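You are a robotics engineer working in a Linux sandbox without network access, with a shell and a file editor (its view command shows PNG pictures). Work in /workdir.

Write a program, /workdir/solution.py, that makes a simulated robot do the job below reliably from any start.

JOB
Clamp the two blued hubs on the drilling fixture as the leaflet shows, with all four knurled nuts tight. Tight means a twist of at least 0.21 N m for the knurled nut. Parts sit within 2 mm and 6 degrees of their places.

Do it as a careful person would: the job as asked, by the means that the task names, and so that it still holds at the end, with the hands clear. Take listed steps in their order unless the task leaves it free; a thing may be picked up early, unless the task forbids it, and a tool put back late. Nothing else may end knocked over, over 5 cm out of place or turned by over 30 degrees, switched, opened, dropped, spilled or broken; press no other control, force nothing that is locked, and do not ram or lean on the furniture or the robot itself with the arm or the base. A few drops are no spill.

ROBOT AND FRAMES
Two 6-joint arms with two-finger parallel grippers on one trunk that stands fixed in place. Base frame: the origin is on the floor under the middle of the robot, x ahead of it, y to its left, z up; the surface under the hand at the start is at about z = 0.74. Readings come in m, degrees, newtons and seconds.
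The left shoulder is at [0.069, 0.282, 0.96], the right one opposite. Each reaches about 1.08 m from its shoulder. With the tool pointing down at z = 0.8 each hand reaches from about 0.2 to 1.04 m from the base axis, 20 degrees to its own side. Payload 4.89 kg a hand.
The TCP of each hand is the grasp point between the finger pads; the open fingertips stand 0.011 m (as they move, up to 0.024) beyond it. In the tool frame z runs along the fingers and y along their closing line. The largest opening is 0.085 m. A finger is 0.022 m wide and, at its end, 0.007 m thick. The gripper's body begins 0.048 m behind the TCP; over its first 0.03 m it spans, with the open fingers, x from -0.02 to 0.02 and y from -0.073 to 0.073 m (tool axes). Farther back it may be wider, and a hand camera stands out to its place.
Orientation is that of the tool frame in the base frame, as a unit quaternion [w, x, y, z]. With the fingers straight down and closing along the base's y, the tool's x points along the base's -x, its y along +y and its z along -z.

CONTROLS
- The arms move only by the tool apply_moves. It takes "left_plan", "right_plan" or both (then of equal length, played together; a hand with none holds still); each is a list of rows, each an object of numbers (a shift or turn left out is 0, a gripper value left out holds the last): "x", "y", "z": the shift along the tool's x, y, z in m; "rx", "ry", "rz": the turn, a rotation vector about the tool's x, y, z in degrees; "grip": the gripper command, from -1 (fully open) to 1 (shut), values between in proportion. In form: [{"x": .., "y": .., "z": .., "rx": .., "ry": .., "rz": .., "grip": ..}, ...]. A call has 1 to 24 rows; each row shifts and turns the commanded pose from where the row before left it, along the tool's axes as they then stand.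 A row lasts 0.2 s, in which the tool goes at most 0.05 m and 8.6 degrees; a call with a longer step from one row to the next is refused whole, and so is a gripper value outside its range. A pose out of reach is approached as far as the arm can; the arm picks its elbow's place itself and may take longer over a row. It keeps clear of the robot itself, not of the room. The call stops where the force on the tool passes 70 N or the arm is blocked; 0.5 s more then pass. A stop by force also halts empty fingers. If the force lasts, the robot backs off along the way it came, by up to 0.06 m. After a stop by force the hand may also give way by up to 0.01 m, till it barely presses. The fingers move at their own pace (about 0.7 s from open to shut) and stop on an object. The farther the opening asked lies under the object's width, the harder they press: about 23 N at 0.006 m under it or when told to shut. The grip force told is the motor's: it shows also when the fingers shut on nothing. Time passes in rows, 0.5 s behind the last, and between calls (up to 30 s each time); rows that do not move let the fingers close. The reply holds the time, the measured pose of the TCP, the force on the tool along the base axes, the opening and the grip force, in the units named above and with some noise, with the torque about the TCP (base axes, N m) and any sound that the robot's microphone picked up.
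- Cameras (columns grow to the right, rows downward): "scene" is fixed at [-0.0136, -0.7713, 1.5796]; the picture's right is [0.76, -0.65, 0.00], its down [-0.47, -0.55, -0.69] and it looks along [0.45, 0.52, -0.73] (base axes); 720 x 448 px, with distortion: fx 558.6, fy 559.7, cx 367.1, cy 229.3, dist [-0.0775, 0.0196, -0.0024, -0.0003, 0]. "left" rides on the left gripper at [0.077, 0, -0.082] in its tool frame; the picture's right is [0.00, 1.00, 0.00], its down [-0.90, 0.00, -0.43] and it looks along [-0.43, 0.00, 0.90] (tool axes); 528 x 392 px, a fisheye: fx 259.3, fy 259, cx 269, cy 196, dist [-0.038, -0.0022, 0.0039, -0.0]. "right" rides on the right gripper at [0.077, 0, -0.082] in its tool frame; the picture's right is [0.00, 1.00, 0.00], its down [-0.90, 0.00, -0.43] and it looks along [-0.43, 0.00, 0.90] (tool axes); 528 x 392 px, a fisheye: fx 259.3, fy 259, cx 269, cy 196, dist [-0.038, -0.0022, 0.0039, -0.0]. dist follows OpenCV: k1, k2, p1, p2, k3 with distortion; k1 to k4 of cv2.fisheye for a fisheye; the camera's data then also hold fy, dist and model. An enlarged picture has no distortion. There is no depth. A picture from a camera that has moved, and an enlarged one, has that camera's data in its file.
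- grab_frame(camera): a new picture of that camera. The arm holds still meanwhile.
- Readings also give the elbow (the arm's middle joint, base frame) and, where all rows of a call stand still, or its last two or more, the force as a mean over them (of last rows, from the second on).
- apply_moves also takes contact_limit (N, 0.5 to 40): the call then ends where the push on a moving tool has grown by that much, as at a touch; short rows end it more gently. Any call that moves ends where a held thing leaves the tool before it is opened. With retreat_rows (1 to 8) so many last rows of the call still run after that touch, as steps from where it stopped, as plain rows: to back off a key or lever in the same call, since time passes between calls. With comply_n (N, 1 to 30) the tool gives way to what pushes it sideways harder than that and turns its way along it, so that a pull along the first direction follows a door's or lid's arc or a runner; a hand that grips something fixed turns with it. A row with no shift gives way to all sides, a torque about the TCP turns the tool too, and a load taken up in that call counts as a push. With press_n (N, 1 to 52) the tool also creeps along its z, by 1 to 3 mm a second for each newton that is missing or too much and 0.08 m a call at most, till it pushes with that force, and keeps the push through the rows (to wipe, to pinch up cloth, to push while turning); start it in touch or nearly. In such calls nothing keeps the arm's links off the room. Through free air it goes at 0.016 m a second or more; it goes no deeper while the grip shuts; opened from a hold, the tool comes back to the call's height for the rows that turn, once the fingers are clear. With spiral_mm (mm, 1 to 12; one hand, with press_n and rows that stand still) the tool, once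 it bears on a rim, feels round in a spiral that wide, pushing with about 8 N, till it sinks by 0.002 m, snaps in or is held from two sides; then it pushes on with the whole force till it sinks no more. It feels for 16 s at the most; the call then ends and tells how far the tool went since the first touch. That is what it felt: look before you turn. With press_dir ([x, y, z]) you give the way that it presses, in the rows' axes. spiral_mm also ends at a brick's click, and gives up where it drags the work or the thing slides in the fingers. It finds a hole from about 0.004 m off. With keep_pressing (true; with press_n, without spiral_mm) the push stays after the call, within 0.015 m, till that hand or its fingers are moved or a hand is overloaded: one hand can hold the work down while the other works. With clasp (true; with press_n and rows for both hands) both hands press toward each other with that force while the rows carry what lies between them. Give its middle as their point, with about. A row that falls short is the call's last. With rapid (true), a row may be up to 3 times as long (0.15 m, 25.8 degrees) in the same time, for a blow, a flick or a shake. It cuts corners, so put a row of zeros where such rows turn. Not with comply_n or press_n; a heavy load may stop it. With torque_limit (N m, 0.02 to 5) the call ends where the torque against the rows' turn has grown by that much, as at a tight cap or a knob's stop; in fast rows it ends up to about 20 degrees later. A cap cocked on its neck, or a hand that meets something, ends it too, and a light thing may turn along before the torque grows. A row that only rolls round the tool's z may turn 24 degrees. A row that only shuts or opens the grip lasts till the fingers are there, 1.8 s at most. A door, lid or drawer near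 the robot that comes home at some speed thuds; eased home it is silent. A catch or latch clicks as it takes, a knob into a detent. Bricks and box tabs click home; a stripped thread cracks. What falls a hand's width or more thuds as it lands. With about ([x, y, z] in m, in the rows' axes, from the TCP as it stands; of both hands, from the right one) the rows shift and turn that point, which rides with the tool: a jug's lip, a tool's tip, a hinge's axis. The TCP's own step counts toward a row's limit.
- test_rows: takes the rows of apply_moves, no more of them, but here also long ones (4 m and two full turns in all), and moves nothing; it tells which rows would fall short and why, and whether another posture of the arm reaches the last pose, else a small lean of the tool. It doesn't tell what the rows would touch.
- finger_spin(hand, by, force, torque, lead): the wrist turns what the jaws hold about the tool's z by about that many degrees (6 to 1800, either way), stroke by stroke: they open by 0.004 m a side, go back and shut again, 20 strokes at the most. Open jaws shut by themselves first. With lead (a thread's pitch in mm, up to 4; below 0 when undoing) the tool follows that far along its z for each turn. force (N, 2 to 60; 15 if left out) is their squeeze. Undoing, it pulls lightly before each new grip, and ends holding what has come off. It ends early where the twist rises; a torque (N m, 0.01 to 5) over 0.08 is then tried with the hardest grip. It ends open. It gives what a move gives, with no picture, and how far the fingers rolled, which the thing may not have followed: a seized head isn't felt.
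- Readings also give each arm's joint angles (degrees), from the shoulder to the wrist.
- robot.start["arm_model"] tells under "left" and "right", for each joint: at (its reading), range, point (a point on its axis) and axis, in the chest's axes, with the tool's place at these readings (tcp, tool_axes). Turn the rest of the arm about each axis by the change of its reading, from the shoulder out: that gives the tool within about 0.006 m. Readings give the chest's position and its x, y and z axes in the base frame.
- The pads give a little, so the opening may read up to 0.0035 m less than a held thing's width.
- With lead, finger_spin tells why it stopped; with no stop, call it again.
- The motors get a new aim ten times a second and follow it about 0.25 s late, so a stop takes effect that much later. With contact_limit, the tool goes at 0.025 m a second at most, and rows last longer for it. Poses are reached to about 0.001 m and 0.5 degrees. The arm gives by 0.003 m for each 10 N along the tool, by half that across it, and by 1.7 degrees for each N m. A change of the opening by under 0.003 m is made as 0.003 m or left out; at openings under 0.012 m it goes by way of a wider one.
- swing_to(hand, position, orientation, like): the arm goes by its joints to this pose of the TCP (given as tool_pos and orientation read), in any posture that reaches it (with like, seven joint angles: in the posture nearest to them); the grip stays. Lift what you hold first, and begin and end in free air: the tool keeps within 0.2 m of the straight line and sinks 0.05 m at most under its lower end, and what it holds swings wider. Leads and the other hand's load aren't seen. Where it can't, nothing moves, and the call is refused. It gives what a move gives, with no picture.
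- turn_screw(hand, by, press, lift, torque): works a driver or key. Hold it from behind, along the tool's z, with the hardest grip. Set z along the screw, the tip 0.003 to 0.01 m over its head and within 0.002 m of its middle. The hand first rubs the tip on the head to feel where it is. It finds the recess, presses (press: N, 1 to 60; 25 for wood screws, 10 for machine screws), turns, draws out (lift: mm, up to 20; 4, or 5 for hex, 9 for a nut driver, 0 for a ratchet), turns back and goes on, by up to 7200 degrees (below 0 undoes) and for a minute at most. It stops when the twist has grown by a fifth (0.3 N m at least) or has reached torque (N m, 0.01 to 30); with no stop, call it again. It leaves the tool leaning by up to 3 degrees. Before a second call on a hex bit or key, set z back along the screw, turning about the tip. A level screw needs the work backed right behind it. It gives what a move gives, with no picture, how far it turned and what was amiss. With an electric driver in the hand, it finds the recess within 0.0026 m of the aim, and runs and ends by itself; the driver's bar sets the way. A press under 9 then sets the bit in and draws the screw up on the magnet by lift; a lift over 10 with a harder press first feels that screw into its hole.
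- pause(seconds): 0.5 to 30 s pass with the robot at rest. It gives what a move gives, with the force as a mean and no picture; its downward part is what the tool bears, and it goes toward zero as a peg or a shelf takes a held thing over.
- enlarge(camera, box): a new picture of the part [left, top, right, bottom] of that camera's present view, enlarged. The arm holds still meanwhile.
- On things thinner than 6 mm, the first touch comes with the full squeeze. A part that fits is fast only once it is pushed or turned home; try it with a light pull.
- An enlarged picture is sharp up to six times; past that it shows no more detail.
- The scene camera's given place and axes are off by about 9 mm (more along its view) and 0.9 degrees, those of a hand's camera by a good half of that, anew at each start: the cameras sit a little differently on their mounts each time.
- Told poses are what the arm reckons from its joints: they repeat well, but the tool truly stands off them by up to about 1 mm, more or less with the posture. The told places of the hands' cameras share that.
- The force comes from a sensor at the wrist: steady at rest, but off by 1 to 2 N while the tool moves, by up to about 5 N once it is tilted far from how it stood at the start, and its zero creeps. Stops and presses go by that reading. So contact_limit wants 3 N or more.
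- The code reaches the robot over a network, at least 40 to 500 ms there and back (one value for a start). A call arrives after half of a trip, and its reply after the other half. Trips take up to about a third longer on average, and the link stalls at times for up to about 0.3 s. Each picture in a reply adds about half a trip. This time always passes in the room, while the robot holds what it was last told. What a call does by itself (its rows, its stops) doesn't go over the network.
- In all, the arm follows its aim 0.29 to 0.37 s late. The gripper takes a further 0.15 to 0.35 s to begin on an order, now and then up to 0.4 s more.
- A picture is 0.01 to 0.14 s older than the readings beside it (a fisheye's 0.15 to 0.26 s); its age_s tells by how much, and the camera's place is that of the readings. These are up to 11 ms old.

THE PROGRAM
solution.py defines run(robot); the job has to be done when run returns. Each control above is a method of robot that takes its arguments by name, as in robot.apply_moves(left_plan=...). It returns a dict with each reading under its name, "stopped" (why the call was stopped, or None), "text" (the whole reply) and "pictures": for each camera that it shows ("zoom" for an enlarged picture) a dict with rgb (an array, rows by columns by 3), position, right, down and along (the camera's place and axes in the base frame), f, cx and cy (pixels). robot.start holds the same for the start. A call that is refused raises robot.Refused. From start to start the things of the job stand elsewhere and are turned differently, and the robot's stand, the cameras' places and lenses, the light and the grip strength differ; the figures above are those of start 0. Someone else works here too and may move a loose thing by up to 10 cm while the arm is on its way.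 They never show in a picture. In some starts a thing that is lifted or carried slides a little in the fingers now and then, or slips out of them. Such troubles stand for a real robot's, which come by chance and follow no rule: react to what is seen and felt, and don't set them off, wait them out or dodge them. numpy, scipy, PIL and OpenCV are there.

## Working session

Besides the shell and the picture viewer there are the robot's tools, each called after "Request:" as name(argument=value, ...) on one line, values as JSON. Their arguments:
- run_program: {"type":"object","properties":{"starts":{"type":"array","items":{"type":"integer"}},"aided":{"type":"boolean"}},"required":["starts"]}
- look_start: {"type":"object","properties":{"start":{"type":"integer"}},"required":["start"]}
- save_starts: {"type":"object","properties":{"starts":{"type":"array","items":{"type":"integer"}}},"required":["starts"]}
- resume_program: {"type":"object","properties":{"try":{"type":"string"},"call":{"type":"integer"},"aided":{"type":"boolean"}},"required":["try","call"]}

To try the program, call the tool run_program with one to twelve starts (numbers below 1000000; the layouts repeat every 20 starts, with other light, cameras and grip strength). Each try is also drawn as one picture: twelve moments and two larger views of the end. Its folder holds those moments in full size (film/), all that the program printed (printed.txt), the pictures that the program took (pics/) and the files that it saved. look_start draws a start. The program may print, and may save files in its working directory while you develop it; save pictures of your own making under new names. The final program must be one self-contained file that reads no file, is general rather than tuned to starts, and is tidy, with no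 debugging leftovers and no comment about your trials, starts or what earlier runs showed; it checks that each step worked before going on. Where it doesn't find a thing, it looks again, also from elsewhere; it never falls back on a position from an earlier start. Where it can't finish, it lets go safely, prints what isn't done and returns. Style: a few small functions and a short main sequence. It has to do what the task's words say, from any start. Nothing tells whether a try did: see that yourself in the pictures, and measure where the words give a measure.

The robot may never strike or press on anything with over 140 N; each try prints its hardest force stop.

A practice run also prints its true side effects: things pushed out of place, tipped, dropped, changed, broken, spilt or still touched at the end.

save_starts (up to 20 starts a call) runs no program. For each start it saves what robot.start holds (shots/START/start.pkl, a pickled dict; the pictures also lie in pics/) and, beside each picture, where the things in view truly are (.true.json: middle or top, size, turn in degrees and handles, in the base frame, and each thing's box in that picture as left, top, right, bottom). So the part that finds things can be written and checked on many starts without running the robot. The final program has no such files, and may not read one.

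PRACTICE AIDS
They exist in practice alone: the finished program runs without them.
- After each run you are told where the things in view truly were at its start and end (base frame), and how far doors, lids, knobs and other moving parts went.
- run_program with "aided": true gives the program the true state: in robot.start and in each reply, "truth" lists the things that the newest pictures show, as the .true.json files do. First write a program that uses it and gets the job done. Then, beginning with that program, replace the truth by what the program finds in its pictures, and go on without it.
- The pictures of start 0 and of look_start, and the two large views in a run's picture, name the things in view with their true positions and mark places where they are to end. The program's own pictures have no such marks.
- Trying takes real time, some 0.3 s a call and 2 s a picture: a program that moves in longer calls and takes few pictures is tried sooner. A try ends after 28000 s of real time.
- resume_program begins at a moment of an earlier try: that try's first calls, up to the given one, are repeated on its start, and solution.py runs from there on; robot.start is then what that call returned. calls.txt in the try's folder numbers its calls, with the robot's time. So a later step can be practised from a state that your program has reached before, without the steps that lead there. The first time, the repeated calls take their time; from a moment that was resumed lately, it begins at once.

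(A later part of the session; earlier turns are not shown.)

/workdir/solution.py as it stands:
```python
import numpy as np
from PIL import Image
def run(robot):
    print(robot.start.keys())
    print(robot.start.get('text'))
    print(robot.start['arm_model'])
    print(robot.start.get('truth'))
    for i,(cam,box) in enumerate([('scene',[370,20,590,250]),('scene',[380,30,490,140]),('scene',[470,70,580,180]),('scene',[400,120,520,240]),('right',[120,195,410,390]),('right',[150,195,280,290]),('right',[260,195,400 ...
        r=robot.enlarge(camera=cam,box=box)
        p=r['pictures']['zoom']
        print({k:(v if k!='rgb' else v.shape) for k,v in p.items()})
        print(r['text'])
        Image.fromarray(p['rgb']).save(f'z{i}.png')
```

View /tmp/m_scene_0.png

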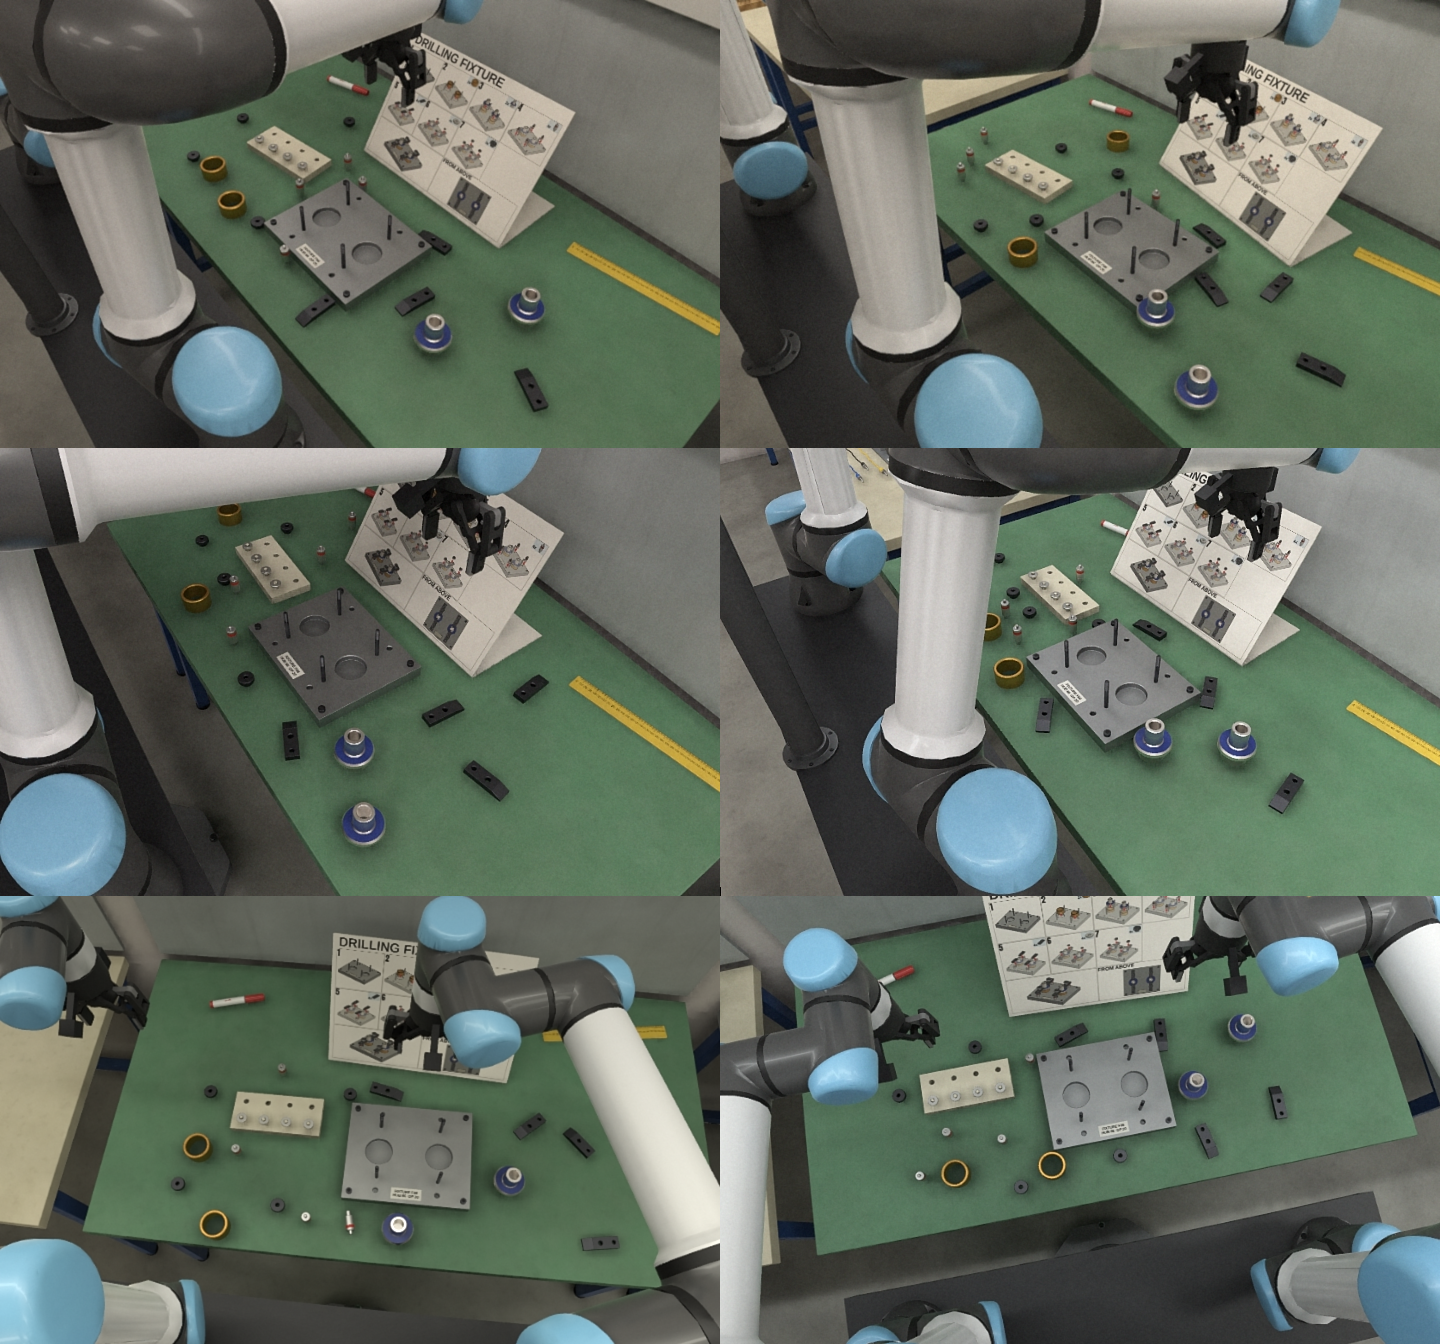

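View /tmp/m_scene_6.png

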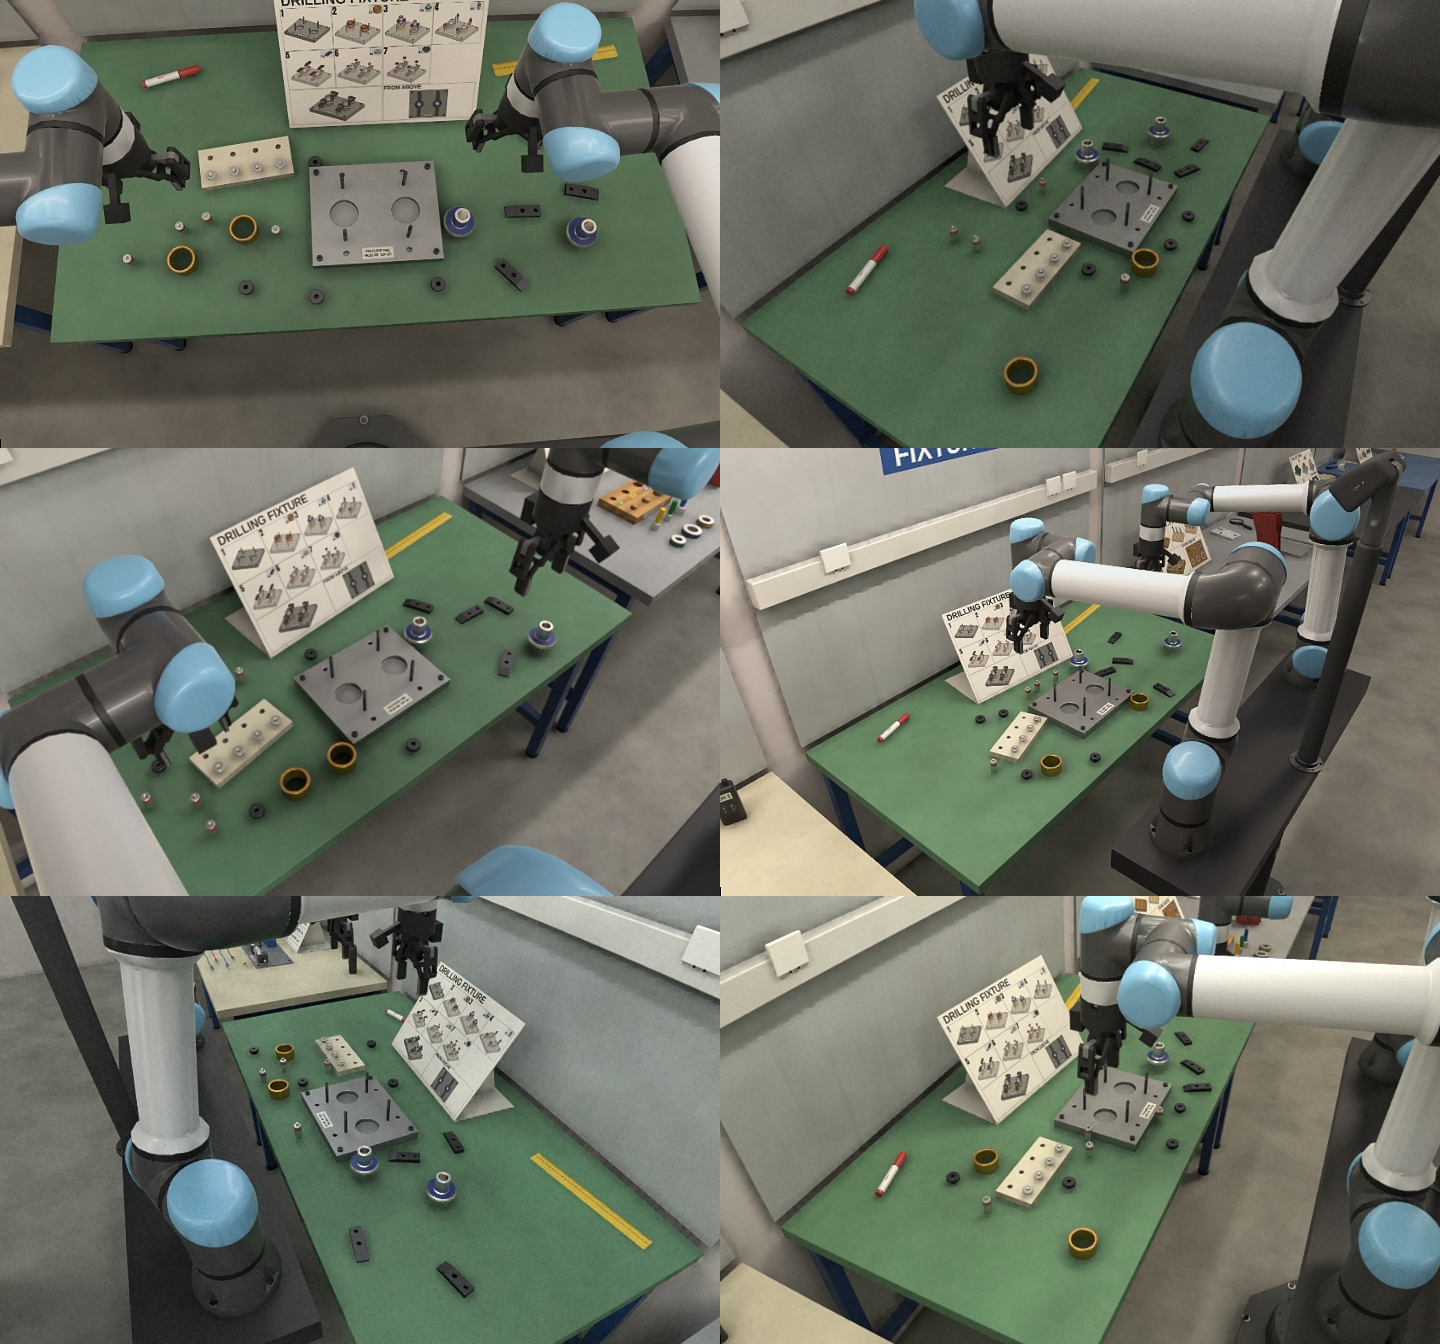

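View /tmp/m_scene_12.png

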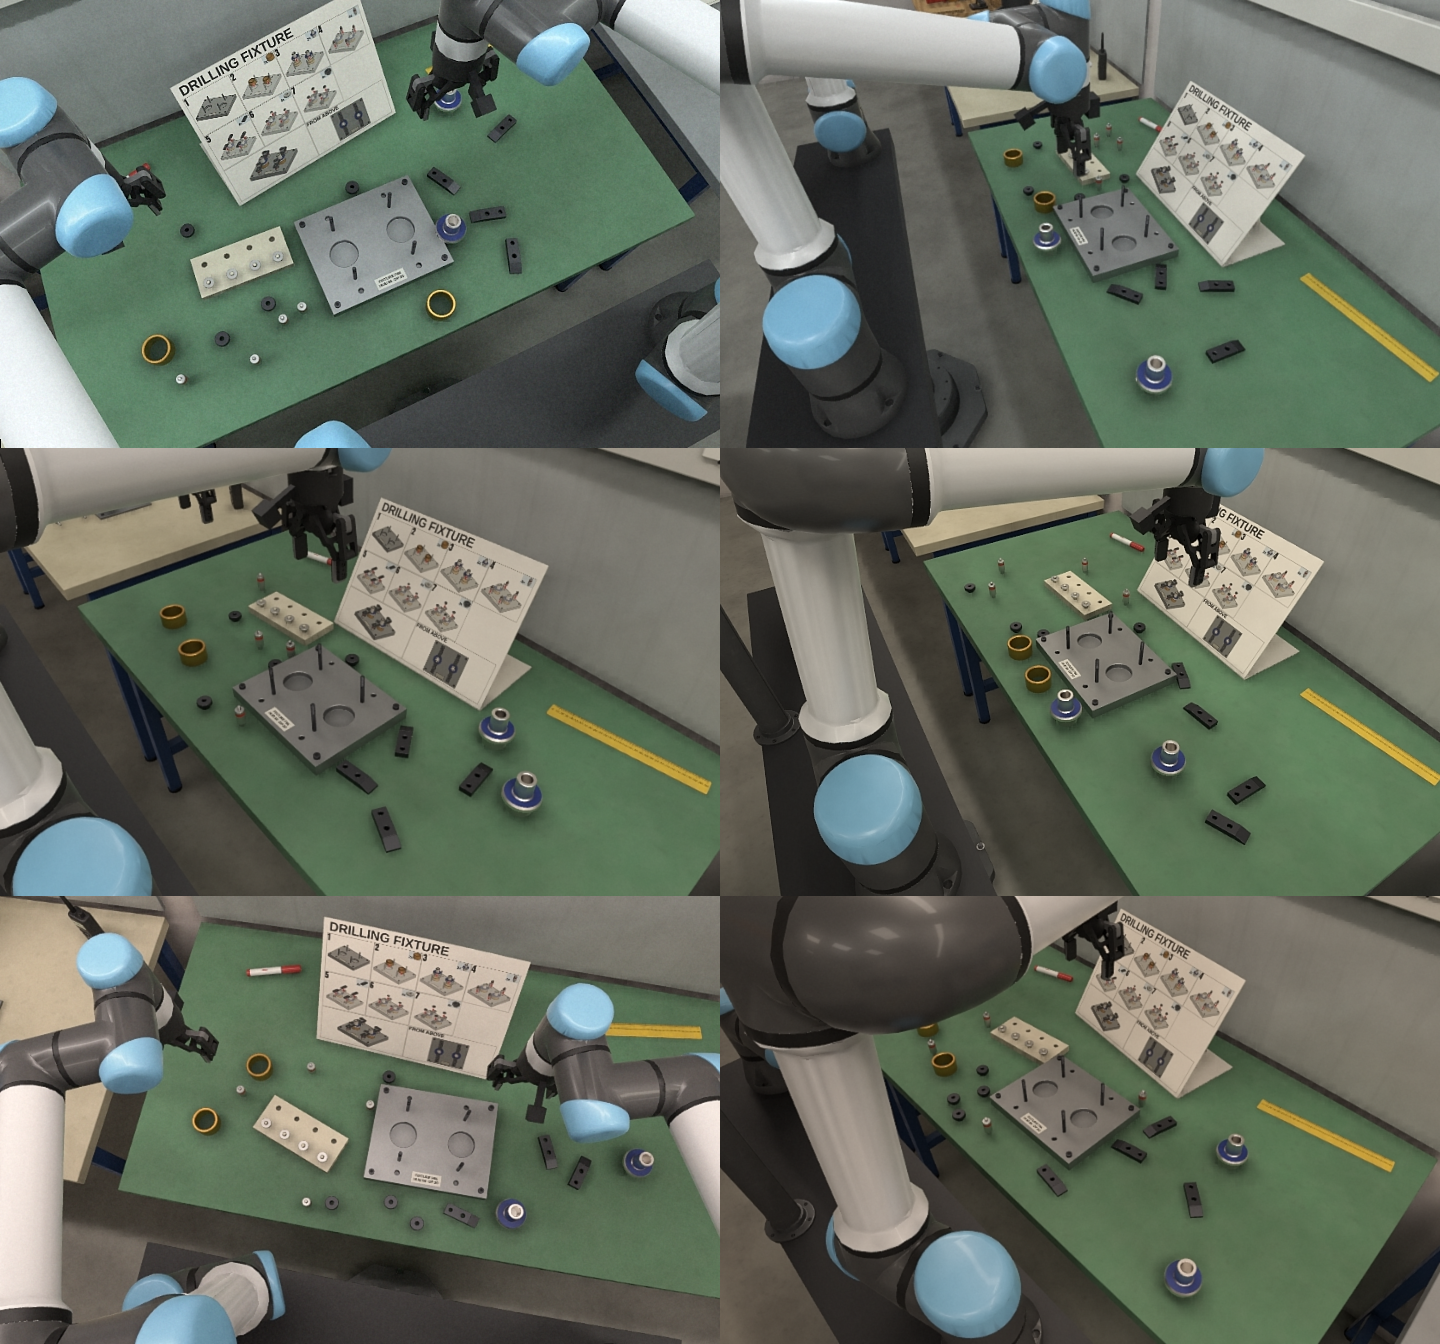

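```bash
cd /workdir; python3 -c "
import pickle, json, numpy as np
for s in range(20):
    T={}
    for cam in ['scene','right','left']:
        for t in json.load(open(f'shots/{s}/pics/000_{cam}.true.json'))['things']:
            T[(t['name'],tuple(t['centre']))]=t
    print(s,len(T),set(k[0] for k in T)-{'nest ring','blued hub','heel post','strap clamp','thick washer'})
    for n in ['nest ring','blued hub','heel post','strap clamp','thick washer']:
        print('   ',n[:9],' '.join('(%.2f,%.2f%s)'%(t['centre'][0],t['centre'][1],'' if t['tilt']==0 else ' TILT %s %s'%(t['tilt'],t['centre'][2])) for k,t in T.items() if k[0]==n), set((tuple(t['size']),tuple(t['foot_top_z'])) for k,t in T.items() if k[0]==n) if s<2 or s==4 else set(tuple(t['foot_top_z']) for k,t in T.items() if k[0]==n))
"
```

```text
0 16 set()
    nest ring (0.32,0.08) (0.34,0.21) {((0.058, 0.058, 0.032), (0.74, 0.772))}
    blued hub (0.41,-0.44) (0.57,-0.51) {((0.066, 0.066, 0.072), (0.74, 0.812))}
    heel post (0.57,-0.06) (0.32,-0.12) (0.46,0.03) (0.59,0.03) {((0.018, 0.018, 0.05), (0.74, 0.79))}
    strap cla (0.29,-0.25) (0.58,-0.27) (0.45,-0.35) (0.47,-0.61) {((0.025, 0.076, 0.012), (0.74, 0.752))}
    thick was (0.48,0.23) (0.49,0.18) (0.49,0.13) (0.50,0.08) {((0.023, 0.023, 0.005), (0.766, 0.771))}
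1 16 set()
    nest ring (0.37,-0.03) (0.80,0.15) {((0.058, 0.058, 0.032), (0.74, 0.772))}
    blued hub (0.38,-0.46) (0.45,-0.31) {((0.066, 0.066, 0.072), (0.74, 0.812))}
    heel post (0.42,0.28) (0.47,0.32) (0.55,0.38) (0.68,-0.09) {((0.018, 0.018, 0.05), (0.74, 0.79))}
    strap cla (0.70,-0.23) (0.58,-0.33) (0.58,-0.56) (0.68,-0.41) {((0.025, 0.076, 0.012), (0.74, 0.752))}
    thick was (0.51,0.26) (0.51,0.21) (0.52,0.16) (0.53,0.11) {((0.023, 0.023, 0.005), (0.766, 0.771))}
2 16 set()
    nest ring (0.39,0.13) (0.57,0.37) {(0.74, 0.772)}
    blued hub (0.45,-0.37) (0.39,-0.49) {(0.74, 0.812)}
    heel post (0.67,0.10) (0.80,0.17) (0.40,-0.02) (0.47,0.11) {(0.74, 0.79)}
    strap cla (0.38,-0.28) (0.63,-0.38) (0.60,-0.53) (0.81,-0.43) {(0.74, 0.752)}
    thick was (0.55,0.21) (0.54,0.16) (0.54,0.11) (0.54,0.06) {(0.766, 0.771)}
3 16 set()
    nest ring (0.32,0.17) (0.29,0.02) {(0.74, 0.772)}
    blued hub (0.40,-0.28) (0.52,-0.37) {(0.74, 0.812)}
    heel post (0.35,0.10) (0.47,0.07) (0.59,0.22) (0.38,0.20) {(0.74, 0.79)}
    strap cla (0.61,-0.02) (0.29,-0.10) (0.58,-0.23) (0.53,-0.47) {(0.74, 0.752)}
    thick was (0.49,0.28) (0.49,0.23) (0.49,0.17) (0.49,0.12) {(0.766, 0.771)}
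4 16 set()
    nest ring (0.30,0.29) (0.47,0.36) {((0.058, 0.058, 0.032), (0.74, 0.772))}
    blued hub (0.33,-0.09) (0.45,-0.32) {((0.066, 0.066, 0.072), (0.74, 0.812))}
    heel post (0.47,0.27) (0.34,0.01 TILT 90 0.749) (0.33,0.10) (0.67,0.20) {((0.018, 0.018, 0.05), (0.736, 0.761)), ((0.018, 0.018, 0.05), (0.74, 0.79))}
    strap cla (0.59,-0.37) (0.56,-0.48) (0.65,-0.04) (0.34,-0.52) {((0.025, 0.076, 0.012), (0.74, 0.752))}
    thick was (0.54,0.28) (0.54,0.23) (0.54,0.17) (0.54,0.12) {((0.023, 0.023, 0.005), (0.766, 0.771))}
5 16 set()
    nest ring (0.35,0.10) (0.38,0.30) {(0.74, 0.772)}
    blued hub (0.57,-0.38) (0.47,-0.24) {(0.74, 0.812)}
    heel post (0.43,0.19) (0.38,0.37) (0.47,0.30) (0.59,0.10) {(0.74, 0.79)}
    strap cla (0.60,-0.20) (0.34,-0.25) (0.64,-0.00) (0.40,-0.43) {(0.74, 0.752)}
    thick was (0.54,0.33) (0.54,0.28) (0.54,0.23) (0.54,0.17) {(0.766, 0.771)}
6 16 set()
    nest ring (0.62,0.23) (0.56,0.35) {(0.74, 0.772)}
    blued hub (0.61,-0.22) (0.57,-0.48) {(0.74, 0.812)}
    heel post (0.63,0.36) (0.65,0.30) (0.57,0.46) (0.61,0.16) {(0.74, 0.79)}
    strap cla (0.63,-0.37) (0.49,-0.33) (0.67,-0.51) (0.81,-0.41) {(0.74, 0.752)}
    thick was (0.75,0.30) (0.75,0.25) (0.76,0.20) (0.77,0.15) {(0.766, 0.771)}
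7 16 set()
    nest ring (0.30,0.10) (0.38,0.44) {(0.74, 0.772)}
    blued hub (0.60,-0.18) (0.47,-0.39) {(0.74, 0.812)}
    heel post (0.71,0.23) (0.65,0.24) (0.32,0.17) (0.63,-0.01) {(0.74, 0.79)}
    strap cla (0.56,-0.29) (0.45,-0.26) (0.36,-0.43) (0.34,-0.29) {(0.74, 0.752)}
    thick was (0.47,0.29) (0.47,0.24) (0.47,0.19) (0.47,0.14) {(0.766, 0.771)}
8 16 set()
    nest ring (0.68,0.07) (0.69,0.17) {(0.74, 0.772)}
    blued hub (0.83,-0.27) (0.64,-0.49) {(0.74, 0.812)}
    heel post (0.82,0.42) (0.77,0.34) (0.99,0.12) (0.70,0.34) {(0.74, 0.79)}
    strap cla (0.92,-0.35) (0.82,-0.43) (0.80,-0.52) (0.65,-0.38) {(0.74, 0.752)}
    thick was (0.80,0.28) (0.81,0.23) (0.82,0.18) (0.83,0.13) {(0.766, 0.771)}
9 16 set()
    nest ring (0.45,-0.01) (0.48,0.39) {(0.74, 0.772)}
    blued hub (0.54,-0.37) (0.73,-0.06) {(0.74, 0.812)}
    heel post (0.75,0.18) (0.75,0.05) (0.59,0.50) (0.75,0.14) {(0.74, 0.79)}
    strap cla (0.64,-0.19) (0.76,-0.31) (0.43,-0.12) (0.64,-0.09) {(0.74, 0.752)}
    thick was (0.59,0.41) (0.61,0.36) (0.62,0.32) (0.64,0.27) {(0.766, 0.771)}
10 16 set()
    nest ring (0.29,0.13) (0.36,0.32) {(0.74, 0.772)}
    blued hub (0.38,-0.24) (0.50,-0.38) {(0.74, 0.812)}
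    heel post (0.33,0.24) (0.26,0.20) (0.45,0.18) (0.28,-0.06) {(0.74, 0.79)}
    strap cla (0.29,-0.41) (0.49,-0.23) (0.63,-0.23) (0.42,-0.56) {(0.74, 0.752)}
    thick was (0.49,0.33) (0.49,0.28) (0.49,0.23) (0.49,0.17) {(0.766, 0.771)}
11 16 set()
    nest ring (0.57,0.45) (0.88,0.33) {(0.74, 0.772)}
    blued hub (0.84,-0.33) (0.66,-0.23) {(0.74, 0.812)}
    heel post (0.80,0.45) (0.68,0.20) (0.70,0.14) (0.57,0.01) {(0.74, 0.79)}
    strap cla (0.53,-0.17) (0.64,-0.41) (0.57,-0.27) (0.80,-0.18) {(0.74, 0.752)}
    thick was (0.74,0.38) (0.74,0.33) (0.74,0.28) (0.74,0.23) {(0.766, 0.771)}
12 16 set()
    nest ring (0.32,-0.02) (0.46,0.53) {(0.74, 0.772)}
    blued hub (0.45,-0.11) (0.74,-0.25) {(0.74, 0.812)}
    heel post (0.41,0.28) (0.42,0.24) (0.39,0.50) (0.36,0.36) {(0.74, 0.79)}
    strap cla (0.57,-0.15) (0.45,-0.20) (0.63,-0.34) (0.35,-0.21) {(0.74, 0.752)}
    thick was (0.55,0.39) (0.55,0.34) (0.55,0.29) (0.54,0.24) {(0.766, 0.771)}
13 16 set()
    nest ring (0.53,0.02) (0.51,0.27) {(0.74, 0.772)}
    blued hub (0.48,-0.14) (0.54,-0.56) {(0.74, 0.812)}
    heel post (0.78,0.26) (0.84,0.21) (0.84,0.31) (0.69,0.04) {(0.74, 0.79)}
    strap cla (0.68,-0.33) (0.58,-0.34) (0.78,-0.40) (0.70,-0.55) {(0.74, 0.752)}
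    thick was (0.67,0.25) (0.67,0.20) (0.67,0.15) (0.68,0.10) {(0.766, 0.771)}
14 16 set()
    nest ring (0.47,0.30) (0.43,0.15) {(0.74, 0.772)}
    blued hub (0.74,-0.44) (0.65,-0.56) {(0.74, 0.812)}
    heel post (0.59,0.01) (0.70,0.29) (0.56,0.08) (0.40,-0.10) {(0.74, 0.79)}
    strap cla (0.64,-0.47) (0.48,-0.34) (0.45,-0.45) (0.61,-0.33) {(0.74, 0.752)}
    thick was (0.65,0.20) (0.65,0.15) (0.66,0.10) (0.66,0.05) {(0.766, 0.771)}
15 16 set()
    nest ring (0.43,-0.09) (0.44,0.03) {(0.74, 0.772)}
    blued hub (0.44,-0.21) (0.54,-0.42) {(0.74, 0.812)}
    heel post (0.76,0.27) (0.54,0.39) (0.47,0.28) (0.77,0.07) {(0.74, 0.79)}
    strap cla (0.56,-0.57) (0.72,-0.23) (0.69,-0.34) (0.64,-0.53) {(0.74, 0.752)}
    thick was (0.65,0.24) (0.65,0.20) (0.66,0.14) (0.66,0.10) {(0.766, 0.771)}
16 16 set()
    nest ring (0.45,0.51) (0.60,0.42) {(0.74, 0.772)}
    blued hub (0.36,-0.19) (0.52,-0.46) {(0.74, 0.812)}
    heel post (0.55,0.15) (0.53,0.45) (0.31,0.24) (0.61,0.30) {(0.74, 0.79)}
    strap cla (0.34,-0.09) (0.52,-0.26) (0.68,-0.40) (0.48,-0.34) {(0.74, 0.752)}
    thick was (0.47,0.37) (0.45,0.33) (0.43,0.28) (0.41,0.23) {(0.766, 0.771)}
17 16 set()
    nest ring (0.38,0.21) (0.43,0.38) {(0.74, 0.772)}
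    blued hub (0.64,-0.45) (0.35,-0.55) {(0.74, 0.812)}
    heel post (0.56,0.28) (0.39,0.28) (0.33,-0.04) (0.63,-0.22) {(0.74, 0.79)}
    strap cla (0.34,-0.23) (0.61,-0.29) (0.51,-0.29) (0.51,-0.46) {(0.74, 0.752)}
    thick was (0.56,0.22) (0.57,0.17) (0.57,0.12) (0.58,0.07) {(0.766, 0.771)}
18 16 set()
    nest ring (0.36,0.12) (0.63,0.26) {(0.74, 0.772)}
    blued hub (0.40,-0.26) (0.58,-0.46) {(0.74, 0.812)}
    heel post (0.59,0.13) (0.53,0.07) (0.38,0.29) (0.29,0.17) {(0.74, 0.79)}
    strap cla (0.42,-0.38) (0.29,-0.16) (0.41,-0.50) (0.52,-0.61) {(0.74, 0.752)}
    thick was (0.48,0.28) (0.48,0.23) (0.47,0.18) (0.47,0.13) {(0.766, 0.771)}
19 16 set()
    nest ring (0.32,0.05) (0.35,0.39) {(0.74, 0.772)}
    blued hub (0.37,-0.28) (0.64,-0.41) {(0.74, 0.812)}
    heel post (0.67,0.33) (0.62,0.10) (0.48,0.30) (0.43,0.39) {(0.74, 0.79)}
    strap cla (0.40,-0.18) (0.57,-0.22) (0.49,-0.17) (0.49,-0.30) {(0.74, 0.752)}
    thick was (0.56,0.39) (0.56,0.34) (0.57,0.29) (0.57,0.24) {(0.766, 0.771)}
```

```bash
mkdir -p /workdir/dev; cd /workdir; cat > dev/base.py <<'EOF'
import numpy as np, cv2, time, pickle
from scipy.spatial.transform import Rotation as Rot
from PIL import Image

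def quatR(q):
    return Rot.from_quat([q[1],q[2],q[3],q[0]]).as_matrix()
DOWN=np.diag([-1.,1.,-1.])
def Rz(d): return Rot.from_euler('z',d,degrees=True).as_matrix()
def Ry(d): return Rot.from_euler('y',d,degrees=True).as_matrix()
def Rx(d): return Rot.from_euler('x',d,degrees=True).as_matrix()
class Arm:
    def __init__(s,robot,hand):
        s.robot=robot; s.hand=hand; s.last=robot.start
    def get(s,k): return np.array(s.last[s.hand+'_'+k])
    @property
    def p(s): return s.get('tool_pos')
    @property
    def R(s): return quatR(s.get('orientation'))
    def rows(s,rows,**kw):
        s.last=s.robot.apply_moves(**{s.hand+'_plan':rows},**kw); return s.last
    def move(s,p,R=None,grip=None,step=0.04,**kw):
        p0,R0=s.p,s.R
        R=R0 if R is None else R
        rv=Rot.from_matrix(R0.T@R).as_rotvec()
        n=max(1,int(np.ceil(max(np.linalg.norm(p-p0)/step,np.degrees(np.linalg.norm(rv))/8))))
        rows=[];Rc=R0
        for i in range(n):
            d=Rc.T@((np.array(p)-p0)/n); r=np.degrees(rv/n)
            row=dict(x=d[0],y=d[1],z=d[2],rx=r[0],ry=r[1],rz=r[2])
            if grip is not None: row['grip']=grip
            rows.append({k:float(v) for k,v in row.items()}); Rc=Rc@Rot.from_rotvec(rv/n).as_matrix()
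        for i in range(0,n,24):
            r=s.rows(rows[i:i+24],**kw)
            if r['stopped']: break
        return r
    def zoom(s,box,name=None):
        p=s.robot.enlarge(camera=s.hand,box=box)['pictures']['zoom']
        if name: Image.fromarray(p['rgb']).save(name)
        return p
EOF
cat > /tmp/t.py <<'EOF'
def run(robot):
    a=Arm(robot,'right')
    t=time.time()
    r=a.move(np.array([0.56,-0.14,0.97]),Ry(-25)@DOWN)
    print(time.time()-t, r['text'], r.get('pictures',{}).keys())
    r=robot.grab_frame(camera='right'); print(r['text'], r.keys())
    a.zoom([130,30,400,300])
    for b in [[130,60,270,200],[260,60,400,200],[130,160,270,300],[260,160,400,300]]:
        a.zoom(b)
    print(time.time()-t)
EOF
cat dev/base.py /tmp/t.py > solution.py
```

```text
(no output)
```

Request:
run_program(starts=[0])

```text
start 0: the program ran to its end; ended at 4 s after 7 calls; force stops 0; side effects: none; picture: runs/003_start0/film.png
truly, at the start (base frame, m): nest ring middle [0.317, 0.082, 0.756], turned -56.0 degrees; blued hub middle [0.406, -0.437, 0.776], turned -52.0 degrees; nest ring middle [0.345, 0.214, 0.756], turned -92.0 degrees; blued hub middle [0.575, -0.505, 0.776], turned -22.0 degrees; heel post middle [0.566, -0.058, 0.765], turned 69.0 degrees; strap clamp middle [0.293, -0.249, 0.746], turned -87.0 degrees; thick washer middle [0.48, 0.228, 0.768], turned -82.0 degrees; heel post middle [0.32, -0.116, 0.765], turned -83.0 degrees; strap clamp middle [0.58, -0.267, 0.746], turned -173.0 degrees; thick washer middle [0.487, 0.179, 0.768], turned -82.0 degrees; heel post middle [0.455, 0.025, 0.765], turned -13.0 degrees; strap clamp middle [0.446, -0.352, 0.746], turned -97.0 degrees; thick washer middle [0.494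, 0.129, 0.768], turned -82.0 degrees; heel post middle [0.59, 0.025, 0.765], turned -20.0 degrees; strap clamp middle [0.47, -0.606, 0.746], turned 155.0 degrees; thick washer middle [0.501, 0.08, 0.768], turned -82.0 degrees
truly, at the end (base frame, m): nest ring middle [0.317, 0.082, 0.756], turned -56.0 degrees; blued hub middle [0.406, -0.437, 0.776], turned -52.0 degrees; nest ring middle [0.345, 0.214, 0.756], turned -92.0 degrees; blued hub middle [0.575, -0.505, 0.776], turned -22.0 degrees; heel post middle [0.566, -0.058, 0.765], turned 69.0 degrees; strap clamp middle [0.293, -0.249, 0.746], turned -87.0 degrees; thick washer middle [0.48, 0.228, 0.768], turned -82.0 degrees; heel post middle [0.32, -0.116, 0.765], turned -83.0 degrees; strap clamp middle [0.58, -0.267, 0.746], turned -173.0 degrees; thick washer middle [0.487, 0.179, 0.768], turned -82.0 degrees; heel post middle [0.455, 0.025, 0.765], turned -13.0 degrees; strap clamp middle [0.446, -0.352, 0.746], turned -97.0 degrees; thick washer middle [0.494, 0.129, 0.768], turned -82.0 degrees; heel post middle [0.59, 0.025, 0.765], turned -20.0 degrees; strap clamp middle [0.47, -0.606, 0.746], turned 155.0 degrees; thick washer middle [0.501, 0.08, 0.768], turned -82.0 degrees
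0.9740581512451172 time_s: 1.5
left_tool_pos: [0.665, 0.3242, 1.0333]
left_orientation: [0.0, -0.001, 1.0, 0.0]
left_force: [0.0, 0.1, 0.2]
left_moment: [0.0, 0.01, -0.01]
left_grip_width: 0.0852
left_grip_force: 0.0
left_joint angles: [-3.7, 16.0, 0.0, 87.8, 103.8, 90.0, -3.6]
left_elbow: [0.1772, 0.4211, 1.3689]
right_tool_pos: [0.5598, -0.1404, 0.9706]
right_orientation: [0.216, 0.001, 0.976, 0.0]
right_force: [-1.1, 0.4, -0.3]
right_moment: [-0.11, -0.16, 0.01]
right_grip_width: 0.0852
right_grip_force: 0.0
right_joint angles: [19.1, 8.0, 0.0, 118.1, 149.7, 97.9, 17.5]
right_elbow: [0.1141, -0.394, 1.3811]
right joints allow a turn about the tool's z of: [150.0, -190.0]
chest position: [-0.0001, -0.0002, 0.9601]
chest axes: [[1.0, 0.0, 0.0001], [0.0, 1.0, 0.0], [-0.0001, 0.0, 1.0]] dict_keys([])
taken dict_keys(['stopped', 'text', 'taken', 'pictures'])
7.8559253215789795
```

```bash
cd /workdir; cat > dev/mont.py <<'EOF'
import sys, numpy as np
from PIL import Image
out=sys.argv[1]; ncol=int(sys.argv[2]); rot=sys.argv[3]=='r'
ims=[Image.open(f).convert('RGB') for f in sys.argv[4:]]
if rot: ims=[i.rotate(180) for i in ims]
w=max(i.width for i in ims); h=max(i.height for i in ims)
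nr=(len(ims)+ncol-1)//ncol
M=Image.new('RGB',(w*ncol,h*nr))
for k,i in enumerate(ims): M.paste(i,((k%ncol)*w,(k//ncol)*h))
M.save(out)
EOF
ls runs/003_start0/pics; python3 dev/mont.py /tmp/m.png 3 r runs/003_start0/pics/00[1-6]*.png
```

```text
000_left.json
000_left.png
000_right.json
000_right.png
000_scene.json
000_scene.png
002_right.json
002_right.png
003_zoom.json
003_zoom.png
004_zoom.json
004_zoom.png
005_zoom.json
005_zoom.png
006_zoom.json
006_zoom.png
007_zoom.json
007_zoom.png
```

View /tmp/m.png

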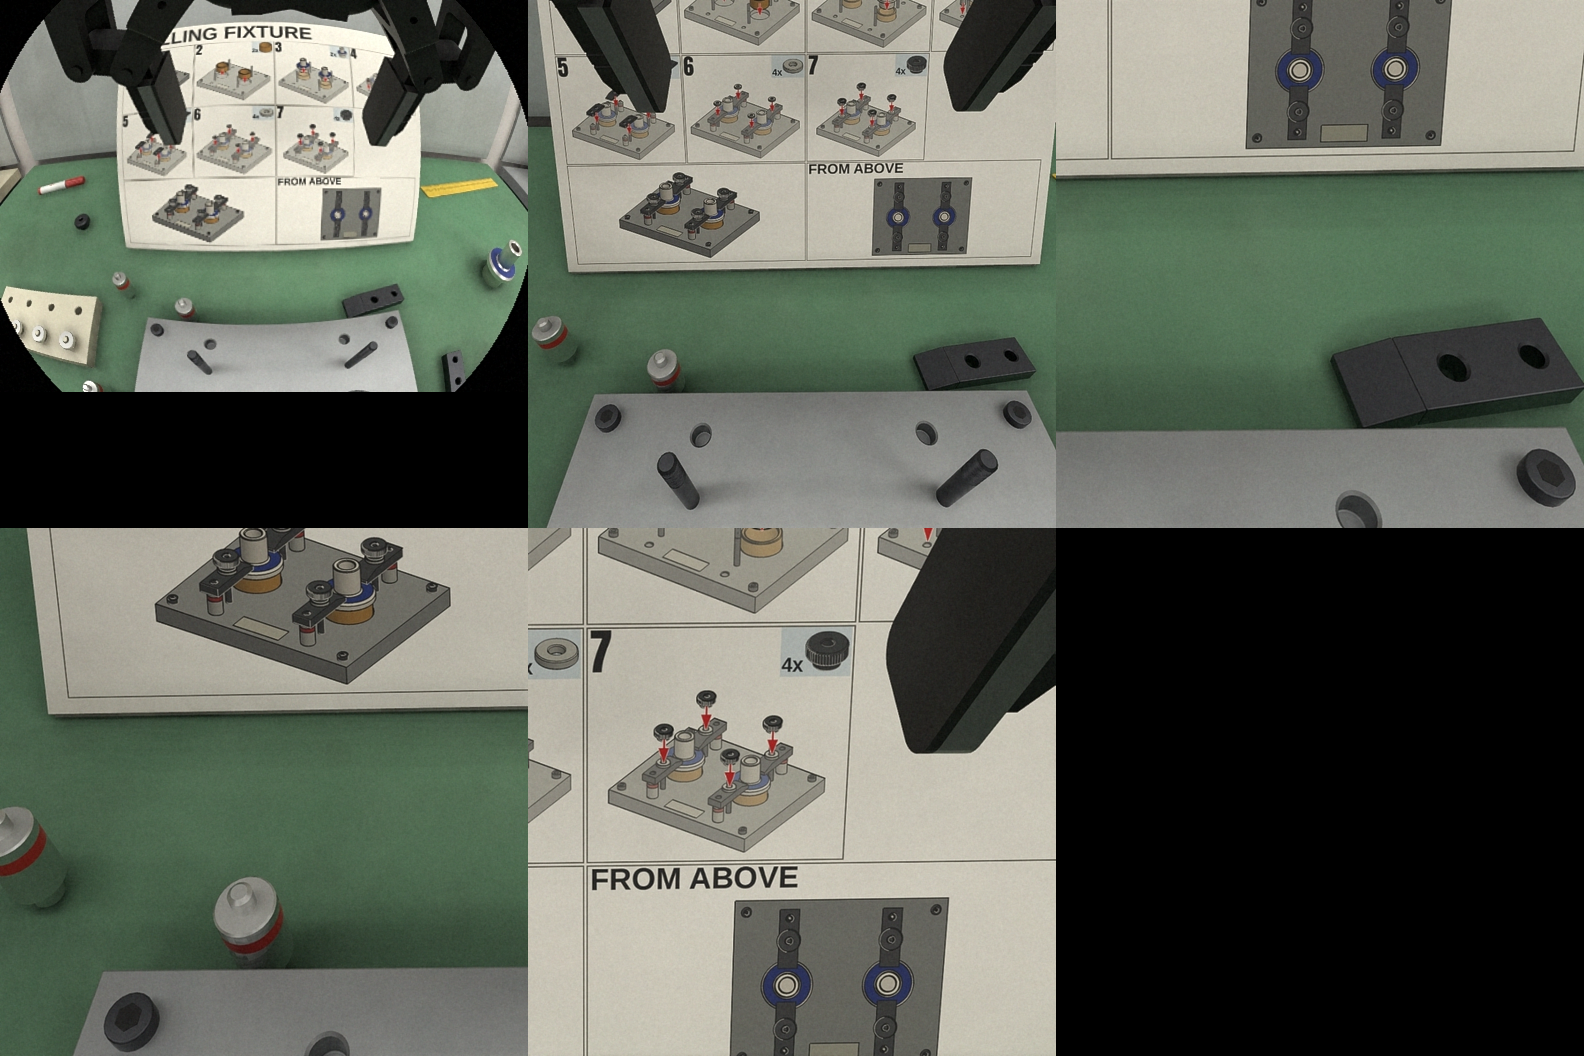

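```bash
cd /workdir; cat >> dev/base.py <<'EOF'

def cam_pose(p,R):
    pos=p+R@np.array([0.077,0,-0.082])
    right=R@np.array([0,1.,0]); down=R@np.array([-0.903,0,-0.4297]); along=R@np.array([-0.4297,0,0.903])
    return pos,right,down,along
def fish_px(p,R,X):
    pos,r,d,a=cam_pose(p,R); v=np.array(X)-pos; x,y,z=v@r,v@d,v@a
    th=np.arctan2(np.hypot(x,y),z); td=th*(1-0.038*th**2-0.0022*th**4+0.0039*th**6)
    k=td/max(np.hypot(x,y),1e-9)
    return np.array([269+259.3*x*k,196+259*y*k])
def zoom_at(a,X,half=44,name=None):
    u=fish_px(a.p,a.R,X)
    u=np.clip(u,half,[528-half,392-half])
    return a.zoom([int(u[0]-half),int(u[1]-half),int(u[0]+half),int(u[1]+half)],name)
EOF
cat > /tmp/t.py <<'EOF'
def run(robot):
    a=Arm(robot,'right')
    r=a.move(np.array([0.58,-0.06,1.02]),Ry(-25)@DOWN)
    r=robot.grab_frame(camera='right')
    for b in [[270,215,350,295],[200,215,280,295],[270,150,350,230],[200,150,280,230]]:
        a.zoom(b)
    r=a.move(np.array([0.58,-0.22,1.02]),Ry(-25)@DOWN)
    for b in [[270,215,350,295],[200,215,280,295],[270,150,350,230],[200,150,280,230]]:
        a.zoom(b)
EOF
cat dev/base.py /tmp/t.py > solution.py
```

```text
(no output)
```

Request:
run_program(starts=[0])

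```text
start 0: the program ran to its end; ended at 7 s after 11 calls; force stops 0; side effects: none; picture: runs/004_start0/film.png
truly, at the start (base frame, m): nest ring middle [0.317, 0.082, 0.756], turned -56.0 degrees; blued hub middle [0.406, -0.437, 0.776], turned -52.0 degrees; nest ring middle [0.345, 0.214, 0.756], turned -92.0 degrees; blued hub middle [0.575, -0.505, 0.776], turned -22.0 degrees; heel post middle [0.566, -0.058, 0.765], turned 69.0 degrees; strap clamp middle [0.293, -0.249, 0.746], turned -87.0 degrees; thick washer middle [0.48, 0.228, 0.768], turned -82.0 degrees; heel post middle [0.32, -0.116, 0.765], turned -83.0 degrees; strap clamp middle [0.58, -0.267, 0.746], turned -173.0 degrees; thick washer middle [0.487, 0.179, 0.768], turned -82.0 degrees; heel post middle [0.455, 0.025, 0.765], turned -13.0 degrees; strap clamp middle [0.446, -0.352, 0.746], turned -97.0 degrees; thick washer middle [0.494, 0.129, 0.768], turned -82.0 degrees; heel post middle [0.59, 0.025, 0.765], turned -20.0 degrees; strap clamp middle [0.47, -0.606, 0.746], turned 155.0 degrees; thick washer middle [0.501, 0.08, 0.768], turned -82.0 degrees
truly, at the end (base frame, m): nest ring middle [0.317, 0.082, 0.756], turned -56.0 degrees; blued hub middle [0.406, -0.437, 0.776], turned -52.0 degrees; nest ring middle [0.345, 0.214, 0.756], turned -92.0 degrees; blued hub middle [0.575, -0.505, 0.776], turned -22.0 degrees; heel post middle [0.566, -0.058, 0.765], turned 69.0 degrees; strap clamp middle [0.293, -0.249, 0.746], turned -87.0 degrees; thick washer middle [0.48, 0.228, 0.768], turned -82.0 degrees; heel post middle [0.32, -0.116, 0.765], turned -83.0 degrees; strap clamp middle [0.58, -0.267, 0.746], turned -173.0 degrees; thick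 washer middle [0.487, 0.179, 0.768], turned -82.0 degrees; heel post middle [0.455, 0.025, 0.765], turned -13.0 degrees; strap clamp middle [0.446, -0.352, 0.746], turned -97.0 degrees; thick washer middle [0.494, 0.129, 0.768], turned -82.0 degrees; heel post middle [0.59, 0.025, 0.765], turned -20.0 degrees; strap clamp middle [0.47, -0.606, 0.746], turned 155.0 degrees; thick washer middle [0.501, 0.08, 0.768], turned -82.0 degrees
```

```bash
cd /workdir; d=$(ls -d runs/* | tail -1); python3 dev/mont.py /tmp/m.png 3 r $(ls $d/pics/*.png | grep -v 000_)
```

```text
(no output)
```

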